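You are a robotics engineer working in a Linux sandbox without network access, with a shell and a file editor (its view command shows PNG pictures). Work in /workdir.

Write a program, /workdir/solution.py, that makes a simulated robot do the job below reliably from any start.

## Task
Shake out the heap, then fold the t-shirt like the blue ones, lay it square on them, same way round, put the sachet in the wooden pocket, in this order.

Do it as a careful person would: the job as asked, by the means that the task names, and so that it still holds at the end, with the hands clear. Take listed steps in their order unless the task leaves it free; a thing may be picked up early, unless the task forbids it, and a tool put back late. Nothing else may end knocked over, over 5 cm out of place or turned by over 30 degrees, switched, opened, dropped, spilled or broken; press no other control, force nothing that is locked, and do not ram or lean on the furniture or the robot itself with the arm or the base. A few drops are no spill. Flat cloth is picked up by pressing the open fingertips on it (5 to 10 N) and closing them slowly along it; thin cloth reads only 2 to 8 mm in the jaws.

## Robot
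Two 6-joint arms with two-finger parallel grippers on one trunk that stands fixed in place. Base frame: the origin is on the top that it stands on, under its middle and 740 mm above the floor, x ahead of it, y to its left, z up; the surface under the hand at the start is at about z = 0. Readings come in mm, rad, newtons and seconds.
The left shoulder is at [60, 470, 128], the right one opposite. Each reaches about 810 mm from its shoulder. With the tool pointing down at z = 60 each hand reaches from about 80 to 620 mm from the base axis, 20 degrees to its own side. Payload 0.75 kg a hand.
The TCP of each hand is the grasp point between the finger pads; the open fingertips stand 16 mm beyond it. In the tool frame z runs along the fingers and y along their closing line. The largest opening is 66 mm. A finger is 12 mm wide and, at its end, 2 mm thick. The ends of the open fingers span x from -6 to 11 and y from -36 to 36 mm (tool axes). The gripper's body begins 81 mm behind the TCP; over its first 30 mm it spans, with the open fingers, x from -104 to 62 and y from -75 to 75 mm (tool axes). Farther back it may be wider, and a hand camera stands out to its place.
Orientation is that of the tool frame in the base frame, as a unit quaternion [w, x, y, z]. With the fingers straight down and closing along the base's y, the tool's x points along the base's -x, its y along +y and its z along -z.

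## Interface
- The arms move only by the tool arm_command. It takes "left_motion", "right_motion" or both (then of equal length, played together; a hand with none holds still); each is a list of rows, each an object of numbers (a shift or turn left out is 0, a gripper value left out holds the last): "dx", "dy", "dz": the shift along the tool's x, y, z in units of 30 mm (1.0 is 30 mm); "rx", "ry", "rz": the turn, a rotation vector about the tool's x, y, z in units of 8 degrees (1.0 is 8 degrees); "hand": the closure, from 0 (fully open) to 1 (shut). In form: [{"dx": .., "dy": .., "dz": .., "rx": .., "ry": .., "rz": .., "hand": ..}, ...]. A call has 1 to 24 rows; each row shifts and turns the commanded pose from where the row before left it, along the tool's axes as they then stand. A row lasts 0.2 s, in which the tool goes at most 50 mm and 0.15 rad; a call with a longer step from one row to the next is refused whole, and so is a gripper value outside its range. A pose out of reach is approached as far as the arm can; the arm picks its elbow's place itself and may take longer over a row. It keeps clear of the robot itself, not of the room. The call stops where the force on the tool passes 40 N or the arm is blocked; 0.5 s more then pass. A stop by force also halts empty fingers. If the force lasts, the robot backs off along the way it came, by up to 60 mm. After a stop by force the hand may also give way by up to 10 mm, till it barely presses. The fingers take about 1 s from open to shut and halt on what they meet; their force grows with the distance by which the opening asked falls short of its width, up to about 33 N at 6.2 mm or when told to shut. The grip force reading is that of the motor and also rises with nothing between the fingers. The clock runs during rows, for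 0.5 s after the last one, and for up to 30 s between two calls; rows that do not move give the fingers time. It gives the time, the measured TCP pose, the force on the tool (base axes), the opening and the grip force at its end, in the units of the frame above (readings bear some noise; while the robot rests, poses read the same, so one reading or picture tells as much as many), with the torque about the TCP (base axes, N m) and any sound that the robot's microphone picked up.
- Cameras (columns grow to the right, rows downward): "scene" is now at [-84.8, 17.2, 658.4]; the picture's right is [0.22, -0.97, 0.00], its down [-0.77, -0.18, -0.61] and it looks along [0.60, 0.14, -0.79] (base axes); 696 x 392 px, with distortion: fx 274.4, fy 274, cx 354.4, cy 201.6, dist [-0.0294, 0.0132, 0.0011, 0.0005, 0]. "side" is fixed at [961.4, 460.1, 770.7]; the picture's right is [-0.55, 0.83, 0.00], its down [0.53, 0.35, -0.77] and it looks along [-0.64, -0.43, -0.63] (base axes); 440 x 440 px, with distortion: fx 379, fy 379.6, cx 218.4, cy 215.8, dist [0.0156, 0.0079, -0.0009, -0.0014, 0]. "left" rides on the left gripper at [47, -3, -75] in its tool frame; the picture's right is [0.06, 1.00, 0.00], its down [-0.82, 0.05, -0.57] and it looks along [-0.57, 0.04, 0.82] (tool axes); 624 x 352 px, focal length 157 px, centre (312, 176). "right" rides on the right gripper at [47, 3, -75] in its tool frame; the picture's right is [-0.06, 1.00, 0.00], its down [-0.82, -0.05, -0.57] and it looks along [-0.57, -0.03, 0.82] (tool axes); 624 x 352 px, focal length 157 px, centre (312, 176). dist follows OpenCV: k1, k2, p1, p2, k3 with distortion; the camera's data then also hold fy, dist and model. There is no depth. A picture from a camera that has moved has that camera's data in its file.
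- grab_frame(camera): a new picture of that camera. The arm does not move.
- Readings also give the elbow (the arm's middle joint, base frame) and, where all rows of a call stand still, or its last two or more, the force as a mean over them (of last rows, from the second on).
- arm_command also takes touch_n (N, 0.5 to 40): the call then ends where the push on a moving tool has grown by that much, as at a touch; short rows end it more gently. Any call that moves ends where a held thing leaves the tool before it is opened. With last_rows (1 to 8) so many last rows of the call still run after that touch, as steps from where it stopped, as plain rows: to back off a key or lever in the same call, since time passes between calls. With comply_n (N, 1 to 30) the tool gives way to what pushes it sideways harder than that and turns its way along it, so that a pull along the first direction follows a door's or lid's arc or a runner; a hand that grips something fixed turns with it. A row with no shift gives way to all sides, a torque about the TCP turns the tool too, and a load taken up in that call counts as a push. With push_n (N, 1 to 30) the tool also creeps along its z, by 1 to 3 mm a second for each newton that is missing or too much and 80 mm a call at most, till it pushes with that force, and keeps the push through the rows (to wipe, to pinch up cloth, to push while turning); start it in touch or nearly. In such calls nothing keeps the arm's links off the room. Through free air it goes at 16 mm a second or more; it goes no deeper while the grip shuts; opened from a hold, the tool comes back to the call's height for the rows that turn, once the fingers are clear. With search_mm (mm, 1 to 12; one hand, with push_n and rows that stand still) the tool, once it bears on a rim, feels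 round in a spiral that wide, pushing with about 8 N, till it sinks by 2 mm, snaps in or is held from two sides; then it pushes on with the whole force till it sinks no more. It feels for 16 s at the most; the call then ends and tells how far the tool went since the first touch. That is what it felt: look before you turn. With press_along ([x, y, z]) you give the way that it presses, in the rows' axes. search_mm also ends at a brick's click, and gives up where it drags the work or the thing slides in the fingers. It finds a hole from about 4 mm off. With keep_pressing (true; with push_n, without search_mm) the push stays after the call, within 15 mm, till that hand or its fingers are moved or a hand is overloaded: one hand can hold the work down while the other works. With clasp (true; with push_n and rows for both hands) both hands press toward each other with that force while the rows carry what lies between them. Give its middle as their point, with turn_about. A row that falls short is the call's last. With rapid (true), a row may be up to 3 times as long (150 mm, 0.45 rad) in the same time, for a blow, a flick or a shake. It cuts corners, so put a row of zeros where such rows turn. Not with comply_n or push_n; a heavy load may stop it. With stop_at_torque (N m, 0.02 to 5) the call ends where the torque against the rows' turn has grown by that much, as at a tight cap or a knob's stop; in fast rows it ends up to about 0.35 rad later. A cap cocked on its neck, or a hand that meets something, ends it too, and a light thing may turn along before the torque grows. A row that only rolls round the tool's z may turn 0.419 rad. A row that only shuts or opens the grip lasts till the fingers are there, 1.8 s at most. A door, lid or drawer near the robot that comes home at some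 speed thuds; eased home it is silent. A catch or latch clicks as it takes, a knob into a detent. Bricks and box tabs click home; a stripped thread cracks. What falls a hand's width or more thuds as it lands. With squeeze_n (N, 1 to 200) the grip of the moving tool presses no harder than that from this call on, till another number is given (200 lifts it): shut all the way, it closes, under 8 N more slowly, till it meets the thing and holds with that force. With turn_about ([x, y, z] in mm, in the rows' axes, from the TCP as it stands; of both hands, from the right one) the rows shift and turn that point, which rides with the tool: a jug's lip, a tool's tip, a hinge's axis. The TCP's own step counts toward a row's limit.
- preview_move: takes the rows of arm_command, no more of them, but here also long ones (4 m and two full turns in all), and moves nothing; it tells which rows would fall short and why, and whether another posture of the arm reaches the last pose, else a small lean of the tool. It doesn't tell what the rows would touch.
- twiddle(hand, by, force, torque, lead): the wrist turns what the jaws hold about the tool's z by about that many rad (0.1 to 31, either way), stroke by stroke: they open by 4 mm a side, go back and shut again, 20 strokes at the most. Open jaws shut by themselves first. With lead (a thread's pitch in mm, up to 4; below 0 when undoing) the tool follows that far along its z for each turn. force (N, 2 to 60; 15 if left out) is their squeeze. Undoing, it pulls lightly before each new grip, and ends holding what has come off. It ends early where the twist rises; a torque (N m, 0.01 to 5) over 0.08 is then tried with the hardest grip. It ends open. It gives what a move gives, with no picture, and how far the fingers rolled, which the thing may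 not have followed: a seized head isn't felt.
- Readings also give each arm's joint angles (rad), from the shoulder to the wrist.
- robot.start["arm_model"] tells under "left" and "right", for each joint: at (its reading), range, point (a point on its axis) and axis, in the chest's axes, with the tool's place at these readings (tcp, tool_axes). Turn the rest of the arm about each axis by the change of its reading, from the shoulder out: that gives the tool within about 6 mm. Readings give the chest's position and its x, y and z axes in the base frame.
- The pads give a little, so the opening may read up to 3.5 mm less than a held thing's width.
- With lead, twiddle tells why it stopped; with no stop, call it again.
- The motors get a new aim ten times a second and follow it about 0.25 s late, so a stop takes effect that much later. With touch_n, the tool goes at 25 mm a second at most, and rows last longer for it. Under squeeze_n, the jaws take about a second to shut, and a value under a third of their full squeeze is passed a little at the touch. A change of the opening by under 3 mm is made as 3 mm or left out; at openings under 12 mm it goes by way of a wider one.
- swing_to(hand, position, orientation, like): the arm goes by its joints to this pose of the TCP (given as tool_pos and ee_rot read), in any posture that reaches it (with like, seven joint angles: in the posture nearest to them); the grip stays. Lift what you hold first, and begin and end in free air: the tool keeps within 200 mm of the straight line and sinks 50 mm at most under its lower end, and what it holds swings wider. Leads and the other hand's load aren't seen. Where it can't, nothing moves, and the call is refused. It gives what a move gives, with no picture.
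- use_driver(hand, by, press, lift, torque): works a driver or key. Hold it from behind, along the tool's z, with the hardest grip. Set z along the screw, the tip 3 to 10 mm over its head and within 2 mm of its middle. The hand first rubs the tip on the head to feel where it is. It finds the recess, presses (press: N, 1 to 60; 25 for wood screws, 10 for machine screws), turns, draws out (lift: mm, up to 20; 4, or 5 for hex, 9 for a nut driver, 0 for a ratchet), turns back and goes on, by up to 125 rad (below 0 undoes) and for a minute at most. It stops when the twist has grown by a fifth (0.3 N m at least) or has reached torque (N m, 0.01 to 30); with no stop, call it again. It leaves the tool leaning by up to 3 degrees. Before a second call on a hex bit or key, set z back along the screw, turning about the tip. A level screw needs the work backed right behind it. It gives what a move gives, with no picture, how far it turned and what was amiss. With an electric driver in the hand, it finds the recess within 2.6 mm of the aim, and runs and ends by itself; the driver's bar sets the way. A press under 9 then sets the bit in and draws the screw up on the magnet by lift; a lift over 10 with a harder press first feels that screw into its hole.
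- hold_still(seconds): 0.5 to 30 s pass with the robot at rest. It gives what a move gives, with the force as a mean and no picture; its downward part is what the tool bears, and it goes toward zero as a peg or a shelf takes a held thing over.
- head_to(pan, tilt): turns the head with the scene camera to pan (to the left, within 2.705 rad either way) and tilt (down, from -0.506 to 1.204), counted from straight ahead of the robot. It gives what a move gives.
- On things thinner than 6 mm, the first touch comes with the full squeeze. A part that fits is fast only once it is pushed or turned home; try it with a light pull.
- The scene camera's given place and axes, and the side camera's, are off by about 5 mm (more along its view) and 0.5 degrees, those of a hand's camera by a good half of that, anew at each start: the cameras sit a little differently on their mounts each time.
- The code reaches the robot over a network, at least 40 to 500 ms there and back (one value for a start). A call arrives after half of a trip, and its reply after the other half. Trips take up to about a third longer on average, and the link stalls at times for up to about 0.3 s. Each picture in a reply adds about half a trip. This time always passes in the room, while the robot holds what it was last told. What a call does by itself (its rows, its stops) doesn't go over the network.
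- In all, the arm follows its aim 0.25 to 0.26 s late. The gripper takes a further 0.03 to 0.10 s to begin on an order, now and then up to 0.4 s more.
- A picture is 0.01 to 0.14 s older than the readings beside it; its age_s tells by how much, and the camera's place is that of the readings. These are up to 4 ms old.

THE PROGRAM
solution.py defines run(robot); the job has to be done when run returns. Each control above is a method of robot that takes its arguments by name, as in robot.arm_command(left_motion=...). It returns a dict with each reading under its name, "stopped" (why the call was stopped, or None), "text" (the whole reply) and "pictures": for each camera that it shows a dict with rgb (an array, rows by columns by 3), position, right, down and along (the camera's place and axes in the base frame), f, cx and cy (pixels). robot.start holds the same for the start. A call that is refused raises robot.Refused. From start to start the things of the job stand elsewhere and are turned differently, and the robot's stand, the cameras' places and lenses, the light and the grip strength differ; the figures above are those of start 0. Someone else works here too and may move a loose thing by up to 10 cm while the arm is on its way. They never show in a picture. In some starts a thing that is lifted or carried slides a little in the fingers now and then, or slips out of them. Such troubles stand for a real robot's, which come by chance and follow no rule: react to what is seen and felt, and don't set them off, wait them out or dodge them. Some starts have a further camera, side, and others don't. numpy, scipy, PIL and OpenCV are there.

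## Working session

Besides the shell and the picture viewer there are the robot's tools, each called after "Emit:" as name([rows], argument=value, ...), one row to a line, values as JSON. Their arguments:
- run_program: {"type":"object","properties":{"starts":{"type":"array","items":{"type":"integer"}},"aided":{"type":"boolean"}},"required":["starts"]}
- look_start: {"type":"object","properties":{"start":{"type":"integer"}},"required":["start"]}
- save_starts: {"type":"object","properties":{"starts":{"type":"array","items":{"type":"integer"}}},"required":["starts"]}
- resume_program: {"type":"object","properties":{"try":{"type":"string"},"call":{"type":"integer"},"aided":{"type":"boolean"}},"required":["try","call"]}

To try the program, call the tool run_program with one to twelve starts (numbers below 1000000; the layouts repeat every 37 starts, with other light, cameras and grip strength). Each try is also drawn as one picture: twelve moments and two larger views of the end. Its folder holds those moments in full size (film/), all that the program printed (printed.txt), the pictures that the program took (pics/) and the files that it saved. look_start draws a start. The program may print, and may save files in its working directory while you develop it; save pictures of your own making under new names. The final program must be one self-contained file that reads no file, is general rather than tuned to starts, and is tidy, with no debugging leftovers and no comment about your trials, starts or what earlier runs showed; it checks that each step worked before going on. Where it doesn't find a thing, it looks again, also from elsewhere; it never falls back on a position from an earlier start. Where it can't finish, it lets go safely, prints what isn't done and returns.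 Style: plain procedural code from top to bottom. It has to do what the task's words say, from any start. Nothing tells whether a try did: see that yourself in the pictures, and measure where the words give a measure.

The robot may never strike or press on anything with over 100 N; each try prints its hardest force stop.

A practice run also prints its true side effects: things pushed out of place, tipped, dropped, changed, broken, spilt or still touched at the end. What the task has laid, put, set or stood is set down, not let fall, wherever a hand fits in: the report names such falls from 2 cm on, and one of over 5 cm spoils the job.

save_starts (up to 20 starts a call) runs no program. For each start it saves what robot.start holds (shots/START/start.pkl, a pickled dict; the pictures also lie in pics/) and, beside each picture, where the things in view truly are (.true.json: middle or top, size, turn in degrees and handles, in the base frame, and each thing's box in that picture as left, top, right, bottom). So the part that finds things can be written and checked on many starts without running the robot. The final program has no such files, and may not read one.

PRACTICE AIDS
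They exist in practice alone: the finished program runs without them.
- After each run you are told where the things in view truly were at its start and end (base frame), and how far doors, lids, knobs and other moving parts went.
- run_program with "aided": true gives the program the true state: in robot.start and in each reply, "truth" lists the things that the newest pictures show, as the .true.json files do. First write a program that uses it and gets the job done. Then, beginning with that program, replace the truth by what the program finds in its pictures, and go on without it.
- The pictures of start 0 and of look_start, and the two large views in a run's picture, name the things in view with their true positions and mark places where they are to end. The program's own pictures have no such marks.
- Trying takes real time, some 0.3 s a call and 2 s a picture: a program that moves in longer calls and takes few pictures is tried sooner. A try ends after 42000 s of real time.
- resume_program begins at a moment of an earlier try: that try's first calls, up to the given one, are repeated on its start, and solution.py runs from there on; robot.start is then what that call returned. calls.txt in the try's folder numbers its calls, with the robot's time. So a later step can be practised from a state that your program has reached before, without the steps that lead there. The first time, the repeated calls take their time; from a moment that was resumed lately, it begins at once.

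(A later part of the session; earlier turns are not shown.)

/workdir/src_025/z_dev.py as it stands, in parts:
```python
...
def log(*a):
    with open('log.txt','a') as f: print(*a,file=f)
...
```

View /workdir/view/m.png

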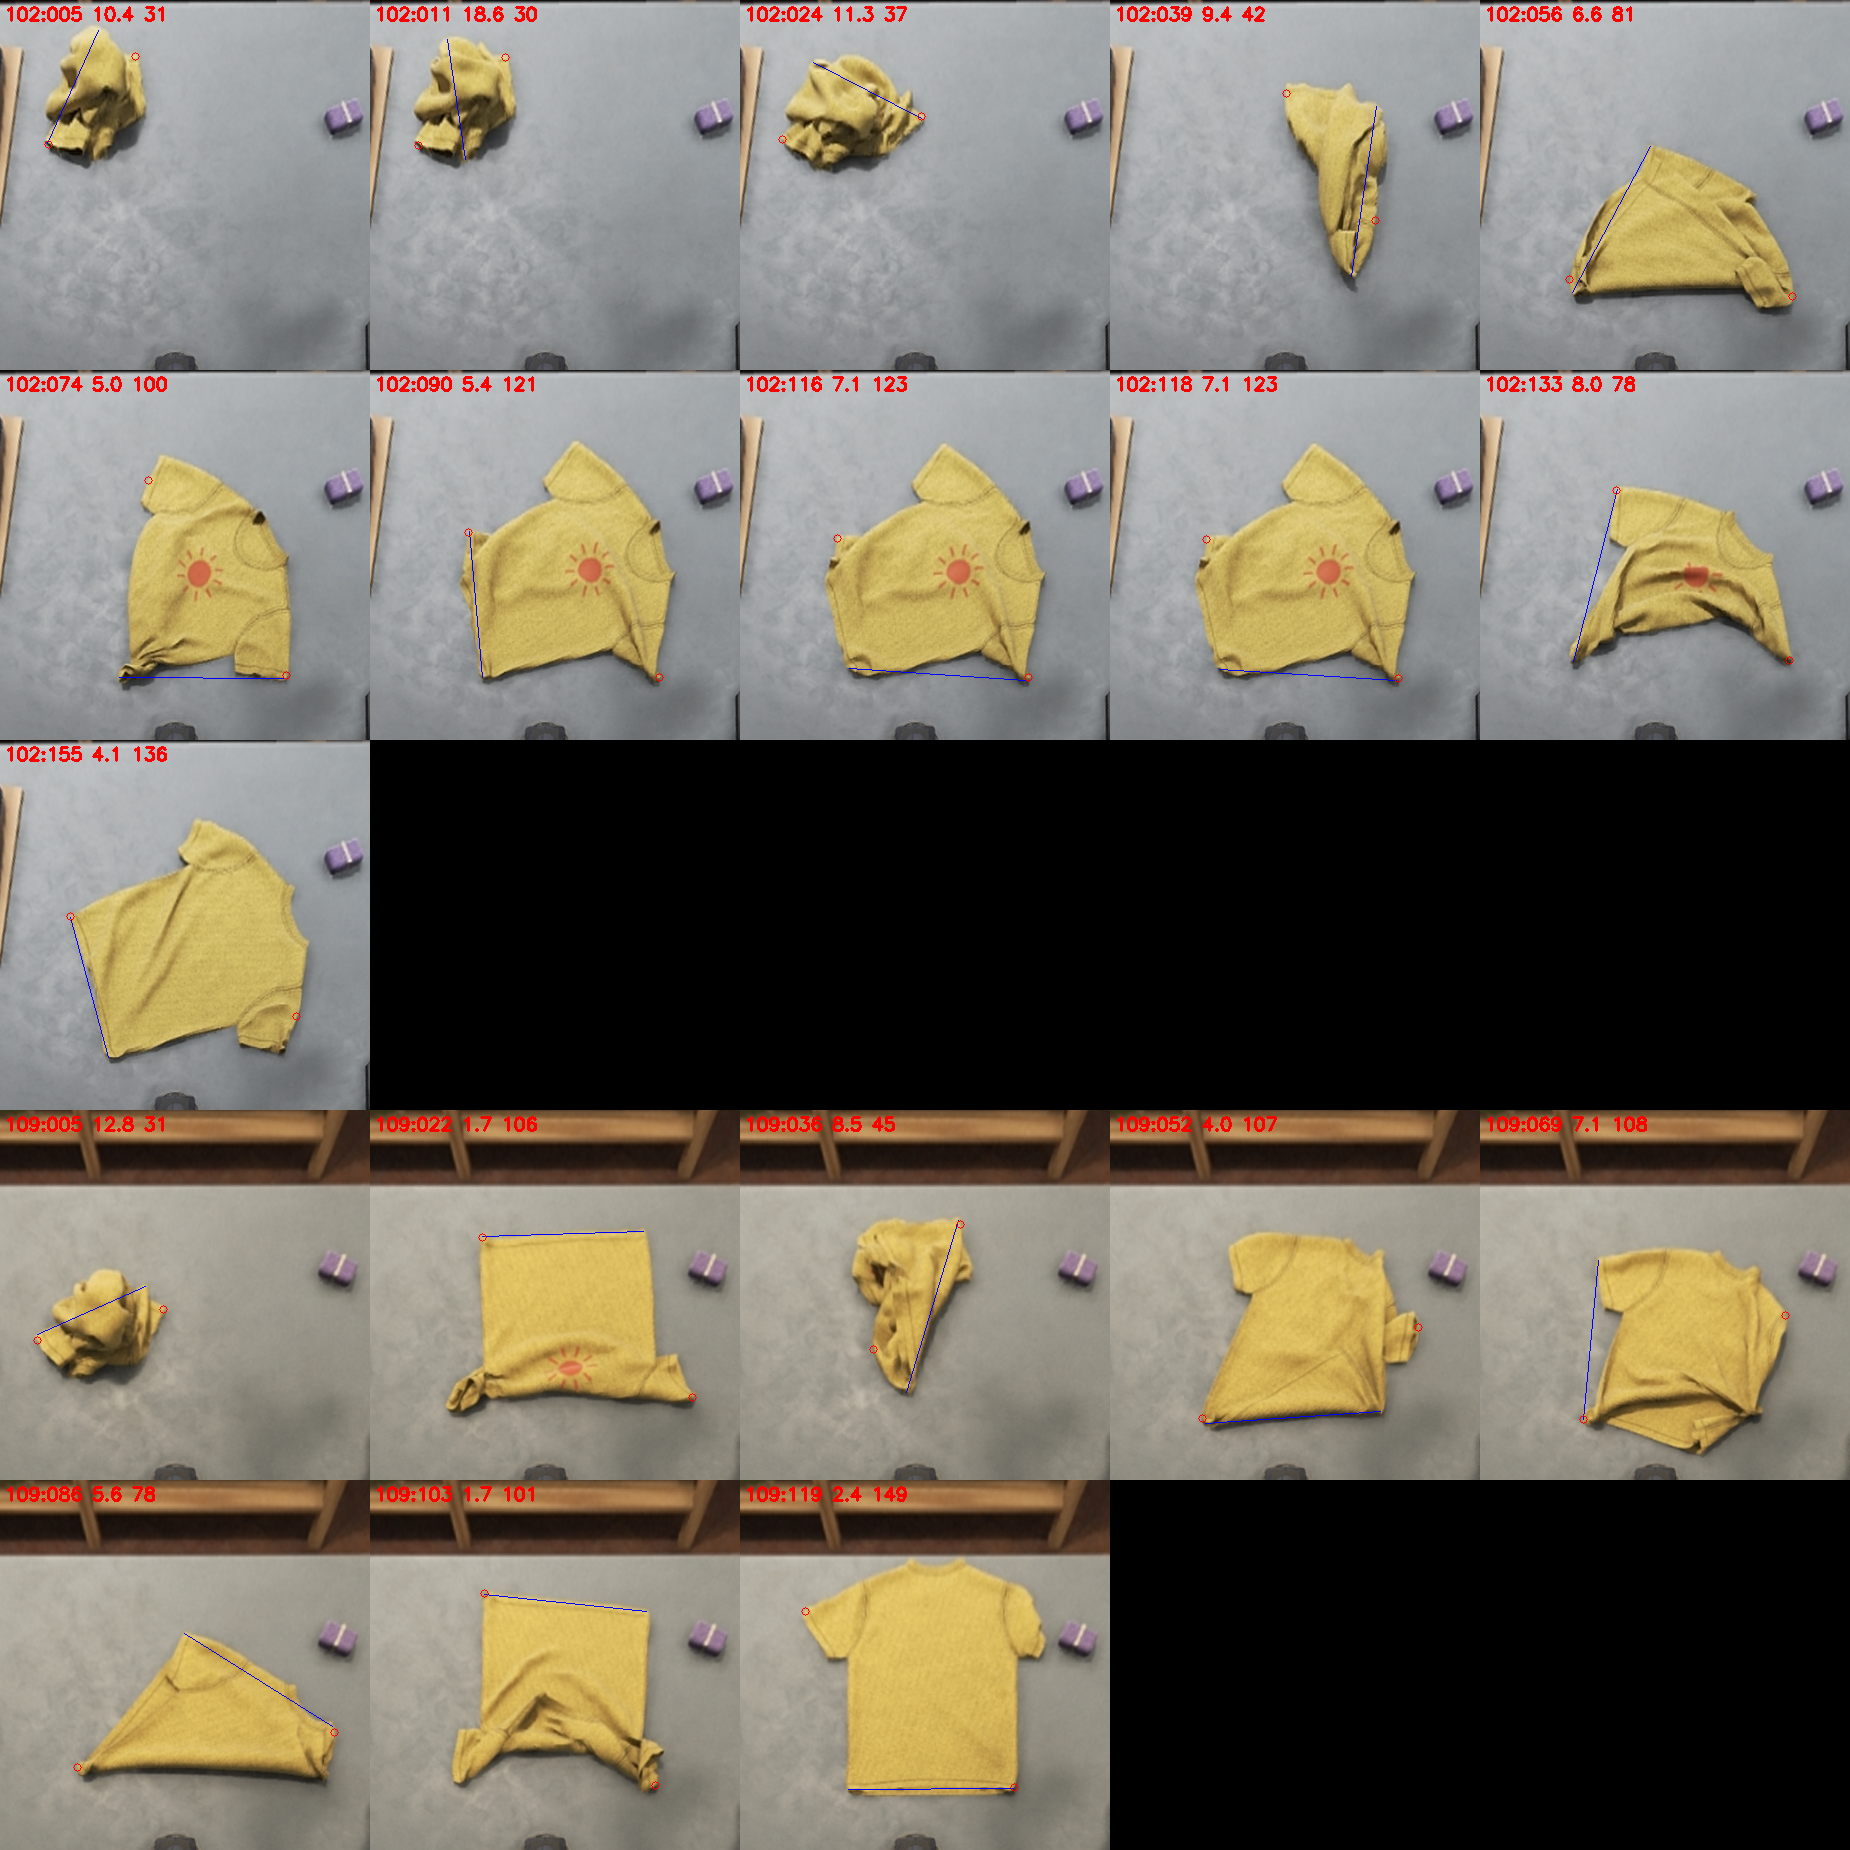

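```bash
cd /workdir && sed -n '/== 225.4/,/== 250.2/p' runs/025_start102/log.txt | cut -c1-170; ls runs/025_start102/pics | grep png | sed -n '/155/,$p' | head -12; python3 - <<'E'
import re,glob
rows=[]
for f in sorted(glob.glob('runs/0[12][0-9]_start*/log.txt')):
    if f[5:8] not in('018','020','021','025'): continue
    L=open(f).read()
    print(f[5:17],' | '.join(f"{a} {b} {int(float(c))//1000} {d[0]}" for a,b,c,d in re.findall(r'shake out (\w+) hem (\S+) area (\S+) print (\w+)',L)))
    for m in re.finditer(r'(held thing left|hand lost what)',L):
        p=L.rfind('[pinch]',0,m.start()); 
        if 'MISHAP' in L[m.start()-90:m.start()] and 'held thing' in m.group(0): continue
        print('      LOST',L[L.rfind('\n',0,m.start())+1:m.end()][:70],'| pinch',re.findall(r't=(\S+)',L[p:p+20]),re.findall(r'([lr]) tip.*? w=(\S+)',L[p:p+230]))
E
```

```text
== 225.4 shake out hem hem 4.1 area 136388.0 print False
   place [120. -55.] room 26
   match left [-8. 12.] miss 0.056
   edge left 8.0
   edge left None
   match right [0. 6.] miss 0.026
   edge right 5.0
   edge right 3.0
   lag {'left': array([-5.2,  5.7, -7.7]), 'right': array([ -4.7,   8.8, -14.1])} F {'left': np.float64(2.6), 'right': np.float64(7.4)}
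[down] t=231.9
    l tip=[378.4 205.    0.5] err=[-8.2 10.2 -7.5] F=[-10.2, 8.2, 12.8] w=27.9 g=0.2
    r tip=[117.2 129.4   6.4] err=[-9.1 13.6  1.4] F=[0.5, 15.7, 12.5] w=27.6 g=0.1
[pinch] t=233.9
    l tip=[381.2 204.   -1. ] err=[ 5.6 16.5 -8.3] F=[2.9, 11.5, 15.8] w=0.0 g=22.8
    r tip=[126.5 125.6   6.1] err=[-16.9  10.5   1.9] F=[-3.6, -1.4, 12.7] w=0.0 g=22.5
   MISSED ['left', 'right']
   match left [-8. 10.] miss 0.041
   edge left None
   edge left -3.0
   match right [-6.  2.] miss 0.01
   edge right 4.0
   edge right 4.0
   lag {'left': array([-5. ,  5.4, -6.9]), 'right': array([ -3. ,   4.2, -12.1])} F {'left': np.float64(3.1), 'right': np.float64(3.4)}
[down] t=238.0
    l tip=[3.689e+02 1.955e+02 2.000e-01] err=[-7.7  9.2 -7.8] F=[-7.9, 7.5, 9.8] w=27.0 g=0.1
    r tip=[117.6 124.6   7.4] err=[-5.3  9.9  2.7] F=[-0.1, 5.7, 15.8] w=27.0 g=0.1
[pinch] t=240.0
    l tip=[3.694e+02 1.928e+02 3.000e-01] err=[ 3.4 13.4 -8.2] F=[4.7, 4.9, 7.9] w=0.0 g=22.4
    r tip=[124.4 123.1   7.3] err=[-14.6   9.1   1.8] F=[-3.7, -7.4, 10.4] w=2.1 g=28.7
   MISSED ['left']
   match left [-16.  18.] miss 0.051
   edge left None
   edge left -3.0
   lag {'left': array([-1.8,  7.5, -6.9])} F {'left': np.float64(3.2)}
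[down] t=243.7
    l tip=[362.6 202.9   2.1] err=[-3.7  8.7 -7. ] F=[-0.4, 2.0, 5.0] w=37.0 g=0.0
[down] t=244.5
    l tip=[362.9 202.9   1.9] err=[-3.3  8.7 -2.4] F=[-5.4, 9.6, 21.3] w=36.3 g=0.1
[pinch] t=246.6
    l tip=[361.4 199.3  -1.5] err=[ 8.6 14.  -4.6] F=[9.2, 8.7, 14.3] w=0.0 g=21.1
   MISSED ['left']
   MISHAP RuntimeError: the fingers get no hold of the t-shirt
[mishap] t=246.6
    l tip=[361.4 199.3  -1.5] err=[ 8.6 14.  -4.6] F=[9.2, 8.7, 14.3] w=0.0 g=21.1
    r tip=[125.4 123.3   7.5] err=[-13.6   9.3   2. ] F=[-4.1, -1.4, 12.3] w=2.1 g=29.2
== 250.2 shake out hem hem 7.9 area 135972.0 print False
155_scene.png
157_left.png
158_right.png
163_left.png
164_right.png
170_left.png
176_scene.png
178_left.png
179_right.png
187_left.png
193_left.png
018_start13/ None inf 30 F | spread 1.7 108 T | hem 1.9 129 F
018_start18/ None 20.9 30 F | spread 2.0 99 F | hem 1.5 144 F
018_start25/ None inf 30 F | spread 1.9 99 F | hem 2.0 127 F
018_start26/ None 18.8 30 F | spread 1.8 104 F | hem 1.9 137 F
018_start28/ None 10.9 31 F | None 8.5 31 F | None 10.8 34 F | spread 2.2 91 F | hem 1.8 136 F
      LOST    STOPPED 103.9 stopped in row 3 (left hand): the held thing left | pinch ['100.3'] [('l', '1.6'), ('r', '2.1')]
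018_start3/l None 9.1 31 F | spread 1.6 108 F | hem 2.3 141 F
018_start34/ None 9.6 31 F | spread 1.5 102 F | hem 1.1 146 F
018_start36/ None 11.4 29 F | spread 1.7 104 T | hem 1.7 141 F
018_start46/ None 9.1 32 F | spread 1.7 102 F | hem 2.1 149 F
018_start54/ None 12.7 31 F | spread 1.4 103 T | hem 2.2 152 F
018_start57/ None 10.1 31 F | spread 2.0 105 F | hem 2.7 135 F
018_start64/ None 9.1 32 F | spread 1.7 104 T | hem 1.2 149 F
      LOST    STOPPED 63.5 stopped in row 1 (right hand): the held thing left | pinch ['60.7'] [('l', '2.1'), ('r', '1.9')]
020_start0/l None 16.2 29 F | spread 1.4 111 T | spread 4.6 112 T | spread 3.5 142 F
      LOST    MISHAP RuntimeError: a hand lost what | pinch ['65.2'] [('l', '2.2'), ('r', '1.8')]
020_start10/ None 9.6 32 F | spread 1.8 112 F | hem 3.0 148 F
020_start11/ None 18.1 30 F | spread 1.6 110 F | hem 3.3 138 F
020_start12/ None 10.7 30 F | spread 1.2 100 F | spread 4.3 101 F | hem 2.6 136 F
020_start14/ None 13.3 29 F | spread 1.7 104 F | hem 3.8 146 F
020_start16/ None 10.6 30 F | spread 2.0 106 T | hem 2.5 143 F
020_start19/ None inf 31 F | spread 1.7 109 F | hem 1.8 145 F
020_start2/l None 18.7 30 F | spread 1.8 111 T | hem 2.3 148 F
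020_start22/ None 9.7 31 F | spread 1.6 100 F | hem 2.4 142 F
020_start23/ None 18.6 28 F | spread 2.0 104 T | hem 2.6 140 F
020_start7/l None 9.2 30 F | spread 2.0 108 T | hem 2.9 144 F | None 10.9 46 F
      LOST    MISHAP RuntimeError: a hand lost what | pinch ['144.9'] [('l', '2.0'), ('r', '1.7')]
020_start8/l None 12.9 30 F | spread 1.7 105 T | hem 2.8 137 F
021_start1/l None 19.3 30 F | spread 1.9 111 T | hem 2.0 144 F
021_start13/ None inf 30 F | spread 1.7 107 T | hem 2.5 139 F | None 17.7 40 T
021_start15/ None 12.8 30 F | spread 1.6 106 T | hem 3.2 147 F | None 22.1 43 T | spread 11.3 35 T | hem 7.0 62 F | spread 6.9 82 F | spread 7.1 82 F
021_start17/ None 13.1 29 F | spread 1.9 107 T | hem 3.2 137 F
021_start24/ None 18.2 29 F | spread 1.6 99 F | hem 3.8 140 F
021_start29/ None 13.5 31 F | spread 1.7 99 F | hem 2.7 139 F | None 11.0 52 T
021_start3/l None 9.1 31 F | spread 1.8 105 F | hem 2.9 143 F
021_start31/ None 13.3 32 F | spread 1.6 111 F | hem 2.1 152 F
      LOST    STOPPED 108.5 stopped in row 6 (left hand): the held thing left | pinch ['105.8'] [('l', '1.6'), ('r', '2.8')]
021_start4/l None 11.2 30 F | spread 1.7 112 T | hem 2.4 150 F | None 17.6 40 F | spread 7.3 71 F | hem 4.6 105 T | hem 4.7 105 T | hem 4.7 105 T | hem 4.8 105 T | hem 4.8 105 T
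021_start5/l None 9.7 31 F | spread 1.5 108 T | hem 1.9 148 F
021_start6/l None 18.4 30 F | spread 1.4 113 T | hem 4.1 145 F
021_start9/l None 9.1 32 F | spread 1.3 106 T | hem 2.5 152 F
025_start100 None 11.2 30 F | spread 1.3 107 T | hem 2.3 148 F
025_start101 None 9.6 31 F | spread 2.2 103 F | hem 3.2 145 F
025_start102 None 10.4 31 F | None 18.6 30 F | None 11.3 37 F | mishaps 9.4 42 F | spread 6.6 81 F | hem 5.0 100 T | hem 5.4 121 T | hem 7.1 123 T | None 7.1 123 T | spread 8.0 78 T | hem 4.1 136 F | hem 7.9 135 F
      LOST    STOPPED 45.9 stopped in row 8 (left hand): the held thing left | pinch ['43.3'] [('l', '1.7'), ('r', '3.0')]
025_start103 None 13.4 32 F | spread 1.7 109 T | hem 2.8 152 F
025_start104 None 13.0 32 F | spread 1.4 106 F | hem 2.0 143 F | None 11.1 47 T | spread 6.5 81 F | spread 9.2 34 F | hem 7.6 119 F
      LOST    MISHAP RuntimeError: a hand lost what | pinch ['229.7'] [('l', '0.6'), ('r', '3.4')]
025_start105 None 13.5 32 F | spread 1.5 111 F | hem 2.4 154 F
025_start106 None 20.9 30 F | spread 1.9 104 T | hem 2.3 143 F
025_start107 None 12.9 29 F | spread 1.3 106 F | hem 4.2 146 F
025_start108 None 9.6 31 F | spread 1.9 103 T | hem 3.2 148 F
025_start109 None 12.8 31 F | spread 1.7 106 F | spread 8.5 45 F | hem 4.0 107 F | hem 7.1 108 F | spread 5.6 78 F | hem 1.7 101 F | hem 2.4 149 F
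      LOST    STOPPED 41.8 stopped in row 4 (right hand): the held thing left | pinch ['39.9'] [('l', '2.2'), ('r', '1.4')]
025_start110 None 11.1 29 F | spread 1.6 103 T | hem 1.4 153 F
025_start111 None 13.3 31 F | spread 1.8 105 T | hem 2.0 139 F
```

```bash
cd /workdir; ls; wc -l src/*.py; cat build.sh
```

```text
__pycache__
build.sh
dev
pics
runs
shots
solution.py
src
src_020
src_021
src_023
src_025
src_C
start0
view
  331 src/a_head.py
  407 src/b_vision.py
  699 src/c_steps.py
   13 src/x_exp.py
   46 src/z_dev.py
    1 src/z_var.py
 1497 total
#!/bin/bash
# build.sh dev|final [extra files]
cd /workdir/src
if [ "$1" = final ]; then cat a_head.py b_vision.py c_steps.py | grep -v '  #dev$' > /workdir/solution.py
else shift; cat a_head.py b_vision.py c_steps.py z_dev.py z_var.py "$@" > /workdir/solution.py; fi
python3 -m py_compile /workdir/solution.py && wc -l /workdir/solution.py && date
```

```bash
cd /workdir; cat src/a_head.py
```

```text
"""Shake out a t-shirt, fold it, lay it on its pile and put the sachet in the wooden pocket.

Both hands spread the heap, take the shirt by its hem, shake it and lay it out front down. They fold in its sides and
carry the shoulders over the hem. Only one arm reaches the pile, so the board under it is slid nearer while both hands
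lift the folded shirt onto the pile, and is then slid back. The sachet comes last.

Lengths are in mm and headings in degrees. A frame is (x, y, heading) on the table; in it, u runs along the heading
and v to its left. A hand's place is that of its fingertips. A step that fails raises RuntimeError with the reason.
"""
import re
from contextlib import suppress

import cv2
import numpy as np
from numpy.linalg import norm
from scipy import ndimage, optimize
from scipy.spatial.transform import Rotation

HANDS = ('left', 'right')
SIDE = {'left': 1, 'right': -1}
SHOULDER = {'left': np.array([60., 470., 128.]), 'right': np.array([60., -470., 128.])}
UPPER_ARM, FOREARM, WRIST_TO_TIP, TCP_TO_TIP = 305.9, 300., 216., 16.
FULL_OPENING = 66.
FAST = 95.                                  # mm a row, in free air

SHIRT_WIDTH = 316.
PILE = np.array([229., 189.])
PILE_TOP = 50.
BOARD = np.array([340., 230.])
BOARD_TOP, POCKET_FLOOR = 6., 8.
BOARD_MIDDLE, PILE_MIDDLE = 129., 177.      # how far these lie beyond the middle of the pocket

HEM_GRIP = 15., 18., 72.                    # grips on corners: how far in from the end and the side, and how slanting
SHOULDER_GRIP = 31., 19., 40.
FOLD_BITE, FOLD_SPAN = 31., 48.             # grips on the last fold: how far in from it, and how far off the middle
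FOLD_TILTS = 14, 40                         # the hands lean apart there to clear each other
WAIST_LINE, CUFF_LINE = 86., 80.            # how far off the middle the sides are folded
PAST_HEM = 34.                              # how far the shoulders are carried past the hem, to give the pile's length
CUFF = np.array([300., 232.])               # where a cuff is on the flat shirt, from the middle of the hem

CELL = 2.                                   # the grid on which the table is seen from above
ORIGIN = np.array([-100., -700.])
GRID = np.stack(np.meshgrid(np.arange(-100, 880, CELL), np.arange(-700, 700, CELL)), -1)

S = {}                                      # the robot, its newest readings, its orders and what it has learnt


# Geometry

def vec(*values):
    return np.array(values, float)


def unit(v):
    return v / max(norm(v), 1e-9)


def perp(v):
    return vec(-v[1], v[0])


def along(degrees):
    return vec(np.cos(np.radians(degrees)), np.sin(np.radians(degrees)))


def heading(v):
    return float(np.degrees(np.arctan2(v[1], v[0])))


def on_level(xy, z):
    xy = np.asarray(xy, float)[..., :2]
    return np.concatenate([xy, np.full(xy.shape[:-1] + (1,), float(z))], -1)


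def place(points, frame):
    """Points given in a frame, on the table."""
    points = np.asarray(points, float)
    return frame[:2] + points[..., :1] * along(frame[2]) + points[..., 1:2] * perp(along(frame[2]))


def to_frame(points, frame):
    return (points[..., :2] - frame[:2]) @ np.column_stack([along(frame[2]), perp(along(frame[2]))])


def spot(frame, hand, u, v):
    """The point u along a frame and v out to this hand's side of it."""
    return place((u, v * SIDE[hand]), frame)


def outward(frame, hand):
    return perp(along(frame[2])) * SIDE[hand]


def rotation(vector):
    return Rotation.from_rotvec(vector).as_matrix()


def turn_from(a, b):
    return Rotation.from_matrix(a.T @ b).as_rotvec()


def blend(a, b, share):
    return a @ rotation(share * turn_from(a, b))


def tipped(R, toward, degrees):
    """The orientation R with its fingers swung toward a heading."""
    return rotation(on_level(perp(along(toward)), 0) * -np.radians(degrees)) @ R


def facing(head, tilt=0.):
    """A hand whose fingers close across that heading and lean that far toward it."""
    return tipped(np.column_stack([on_level(-along(head), 0), on_level(perp(along(head)), 0), (0, 0, -1)]), head, tilt)


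# What the arms reach

def bearing(hand, p):
    return heading(p[:2] - SHOULDER[hand][:2])


def distance(hand, p):
    return norm(p[..., :2] - SHOULDER[hand][:2], axis=-1)


def joints(hand, p, R):
    """The joint angles with the elbow up, or None if the arm is too short."""
    wrist = p - WRIST_TO_TIP * R[:, 2] - SHOULDER[hand]
    bend = (wrist @ wrist - UPPER_ARM ** 2 - FOREARM ** 2) / (2 * UPPER_ARM * FOREARM)
    if abs(bend) > 1:
        return None
    pan, elbow = np.arctan2(wrist[1], wrist[0]), np.arccos(bend)
    lean = np.arctan2(norm(wrist[:2]), wrist[2]) - np.arctan2(FOREARM * np.sin(elbow), UPPER_ARM + FOREARM * bend)
    M = (rotation((0, 0, pan)) @ rotation((0, lean + elbow, 0))).T @ R
    return vec(pan, lean - 0.197, elbow + 0.197, np.arctan2(M[1, 2], M[0, 2]), np.arccos(np.clip(M[2, 2], -1, 1)),
               np.arctan2(M[2, 1], -M[2, 0]))


def reaches(hand, p, R):
    q = joints(hand, p, R)
    return q is not None and (q[1:] > (-1.7, 0.72, -2.8, 0.15, -2.95)).all() \
        and (q[1:] < (1.17, 2.9, 2.8, 2.12, 2.95)).all()


def leaning(hand, points, head, wish=0, pitch=(0, 0), most=56):
    """A hand with that heading, tilted as nearly as wished as lets it reach all the points."""
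    for tilt in sorted(range(0, most + 1, 2), key=lambda tilt: max(tilt - wish, 3 * (wish - tilt))):
        R = tipped(facing(head, tilt), *pitch)
        if all(reaches(hand, p, R) for p in points):
            break
    else: log('   no reach', hand, np.round(points))  #dev
    return R


def laying(hand, frame, yaw, tilt, pitch):
    """A hand that holds a near corner of cloth which lies along the frame."""
    return tipped(facing(frame[2] - (90 + yaw) * SIDE[hand], tilt), frame[2] - yaw * SIDE[hand], pitch)


def point(xy, z, R, closed=None, pace=None):
    """A waypoint; without a closure the fingers stay as they are."""
    return on_level(xy, z), R, closed, pace


def way(hand, xy, z, R, closed=None, pace=None):
    """A waypoint, tilted away from the shoulder or even drawn toward it if the arm needs that."""
    outwards = bearing(hand, xy)
    poses = ((on_level(xy[:2] - nearer * along(outwards), z), tipped(R, outwards, tilt))
             for nearer in range(0, 60, 6) for tilt in range(0, 80, 2))
    return *next((pose for pose in poses if reaches(hand, *pose)), (on_level(xy, z), R)), closed, pace


def aloft(hand, xy, z, tilt):
    """A waypoint with the hand pointing away from its shoulder."""
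    return point(xy, z, leaning(hand, [on_level(xy, z)], bearing(hand, xy), tilt, most=88))


def raised(hand, z, pace=None):
    p, R = S['aim'][hand]
    return way(hand, p, max(p[2], z), R, None, pace)


def parked(hand, x=200, y=420):
    return point((x, y * SIDE[hand]), 265, facing(-25 * SIDE[hand], 20), None, FAST)


# Moving

def measured(hand):
    w, x, y, z = S['reading'][hand + '_ee_rot']
    R = Rotation.from_quat([x, y, z, w]).as_matrix()
    return S['reading'][hand + '_tool_pos'] + TCP_TO_TIP * R[:, 2], R


def aim(hand):
    return S['aim'][hand][0]


def lag(hand):
    """Where the soft arm has got to, less where it was sent."""
    return measured(hand)[0] - aim(hand)


def force(hand):
    return vec(*S['reading'][hand + '_force'])


def opening(hand):
    return S['reading'][hand + '_gripper_width']


def holds(hand):
    return S['closed'][hand] == 1 and opening(hand) > 0.35


def closure(mm):
    return float(np.clip(1 - mm / FULL_OPENING, 0, 1))


def rows_for(hand, path):
    """The rows that lead a hand through a list of (place, orientation, closure), and whether they are rapid."""
    rows, rapid = [], False
    for p, R, closed in path:
        p0, R0 = S['aim'][hand]
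        shift, turn = R0.T @ (p - p0 - TCP_TO_TIP * (R - R0)[:, 2]), turn_from(R0, R)
        rapid = rapid or norm(shift) > 49.5 or norm(turn) > 0.148
        values = *shift / 30, *np.degrees(turn) / 8, closed
        rows.append(dict(zip(('dx', 'dy', 'dz', 'rx', 'ry', 'rz', 'hand'), map(float, values))))
        S['aim'][hand], S['closed'][hand] = (p, R), closed
    return rows, rapid


def play(paths):
    """Play the hands' paths together; gives the reason if they were cut short. A row may fall a little short."""
    count, first = max(map(len, paths.values())), 0
    while first < count:
        call = {}
        for hand, path in paths.items():
            call[hand + '_motion'], rapid = rows_for(hand, (path + path[-1:] * count)[first:min(first + 24, count)])
            if rapid:
                call['rapid'] = True
            if S['told'][hand] != S['squeeze']:
                call['squeeze_n'] = S['told'][hand] = S['squeeze']
        S['reading'] = S['robot'].arm_command(**call)
        stopped, text = S['reading']['stopped'], S['reading']['text']
        short = np.array(re.findall(r'out of reach.*\(row (\d+).*short by ([\d.]+) mm and ([\d.]+) rad', text), float)
        if stopped or 'out of reach' in text:
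            S['aim'].update({hand: measured(hand) for hand in paths})
            log('   STOPPED', S['reading']['time_s'], stopped, [l for l in text.splitlines() if 'out of reach' in l])  #dev
            if stopped or len(short) == 0 or (short[:, 1:] > (10, 0.15)).any():
                return stopped or 'a place is out of reach'
        first += int(short[0, 0]) if len(short) else 24
    return None


def wrist_turn(hand, a, b):
    """The turn from waypoint a to b, the long way round where the short one passes the wrist's stop."""
    turn, qa, qb = turn_from(a[1], b[1]), joints(hand, *a[:2]), joints(hand, *b[:2])
    if qa is not None and qb is not None and abs(turn[2]) > 1 and abs(qb[5] - qa[5] - turn[2]) > 4:
        return turn * (1 - 2 * np.pi / norm(turn))
    return turn


def route(ways, pace=45., spin=0.14):
    """Cut equally long lists of waypoints into rows, so that the hands pass them together."""
    now = {hand: (*S['aim'][hand], S['closed'][hand]) for hand in ways}
    paths = {hand: [] for hand in ways}
    for leg in zip(*ways.values()):
        step = min(goal[3] or pace for goal in leg)
        goals = {hand: (p, R, now[hand][2] if closed is None else closed) for hand, (p, R, closed, _) in zip(ways, leg)}
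        [log('   unreachable?', h, np.round(g[0]), joints(h, *g[:2])) for h, g in goals.items() if not reaches(h, *g[:2])]  #dev
        turns = {hand: wrist_turn(hand, now[hand], goals[hand]) for hand in ways}
        count = int(np.ceil(max(1, *(norm(goals[hand][0] - now[hand][0]) / step for hand in ways),
                                *(norm(turn) / spin / max(1, step / 50) for turn in turns.values()))))
        for hand, (p, _, closed) in goals.items():
            p0, R0, _ = now[hand]
            paths[hand] += [(p0 + (p - p0) * k, R0 @ rotation(turns[hand] * k), closed)
                            for k in np.arange(1, count + 1) / count]
        now = goals
    return paths


def insist(trouble):
    if trouble:
        raise RuntimeError(trouble)


def go(ways, pace=45., spin=0.14):
    insist(play(route(ways, pace, spin)))


def carry(ways, pace=45.):
    """Move hands that hold something, and check that they still do."""
    go(ways, pace)
    insist(not all(map(holds, ways)) and 'a hand lost what it held')


def set_fingers(hands, closed, rows=1):
    play({hand: [(*S['aim'][hand], k) for k in np.linspace(S['closed'][hand], closed, rows + 1)[1:]] for hand in hands})


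def park(hands, *where):
    """Take open hands up and out of the picture."""
    for _ in range(3):
        if not play(route({hand: [raised(hand, 150, FAST), parked(hand, *where)] for hand in hands})):
            return


def let_go(hands, width=24, sweep=None, stay_near=False):
    """Open the fingers, draw them out of the cloth by sweep, and park."""
    first, ways = {}, {}
    for hand in hands:
        p, R = S['aim'][hand]
        first[hand] = [(p, R, closure(max(14, opening(hand) + 8) if sweep else width))]
        q = p[:2] + (sweep[hand] if sweep else 0)
        ways[hand] = [way(hand, q, p[2] + 8, R, closure(width), 14), way(hand, q, p[2] + 45, R, None, 30)]
        if not stay_near:
            ways[hand] += [way(hand, q - 25 * along(bearing(hand, q)), max(125, p[2] + 60), R, None, FAST),
                           parked(hand)]
    if play({hand: first[hand] + rest for hand, rest in route(ways).items()}):
        park(hands)


def shake(times):
    paths = {}
    for hand in HANDS:
        p, R = S['aim'][hand]
        paths[hand] = ([(p - (0, 0, 80), R, 1.)] * 2 + [(p, R, 1.)] * 2) * times
    insist(play(paths))
```

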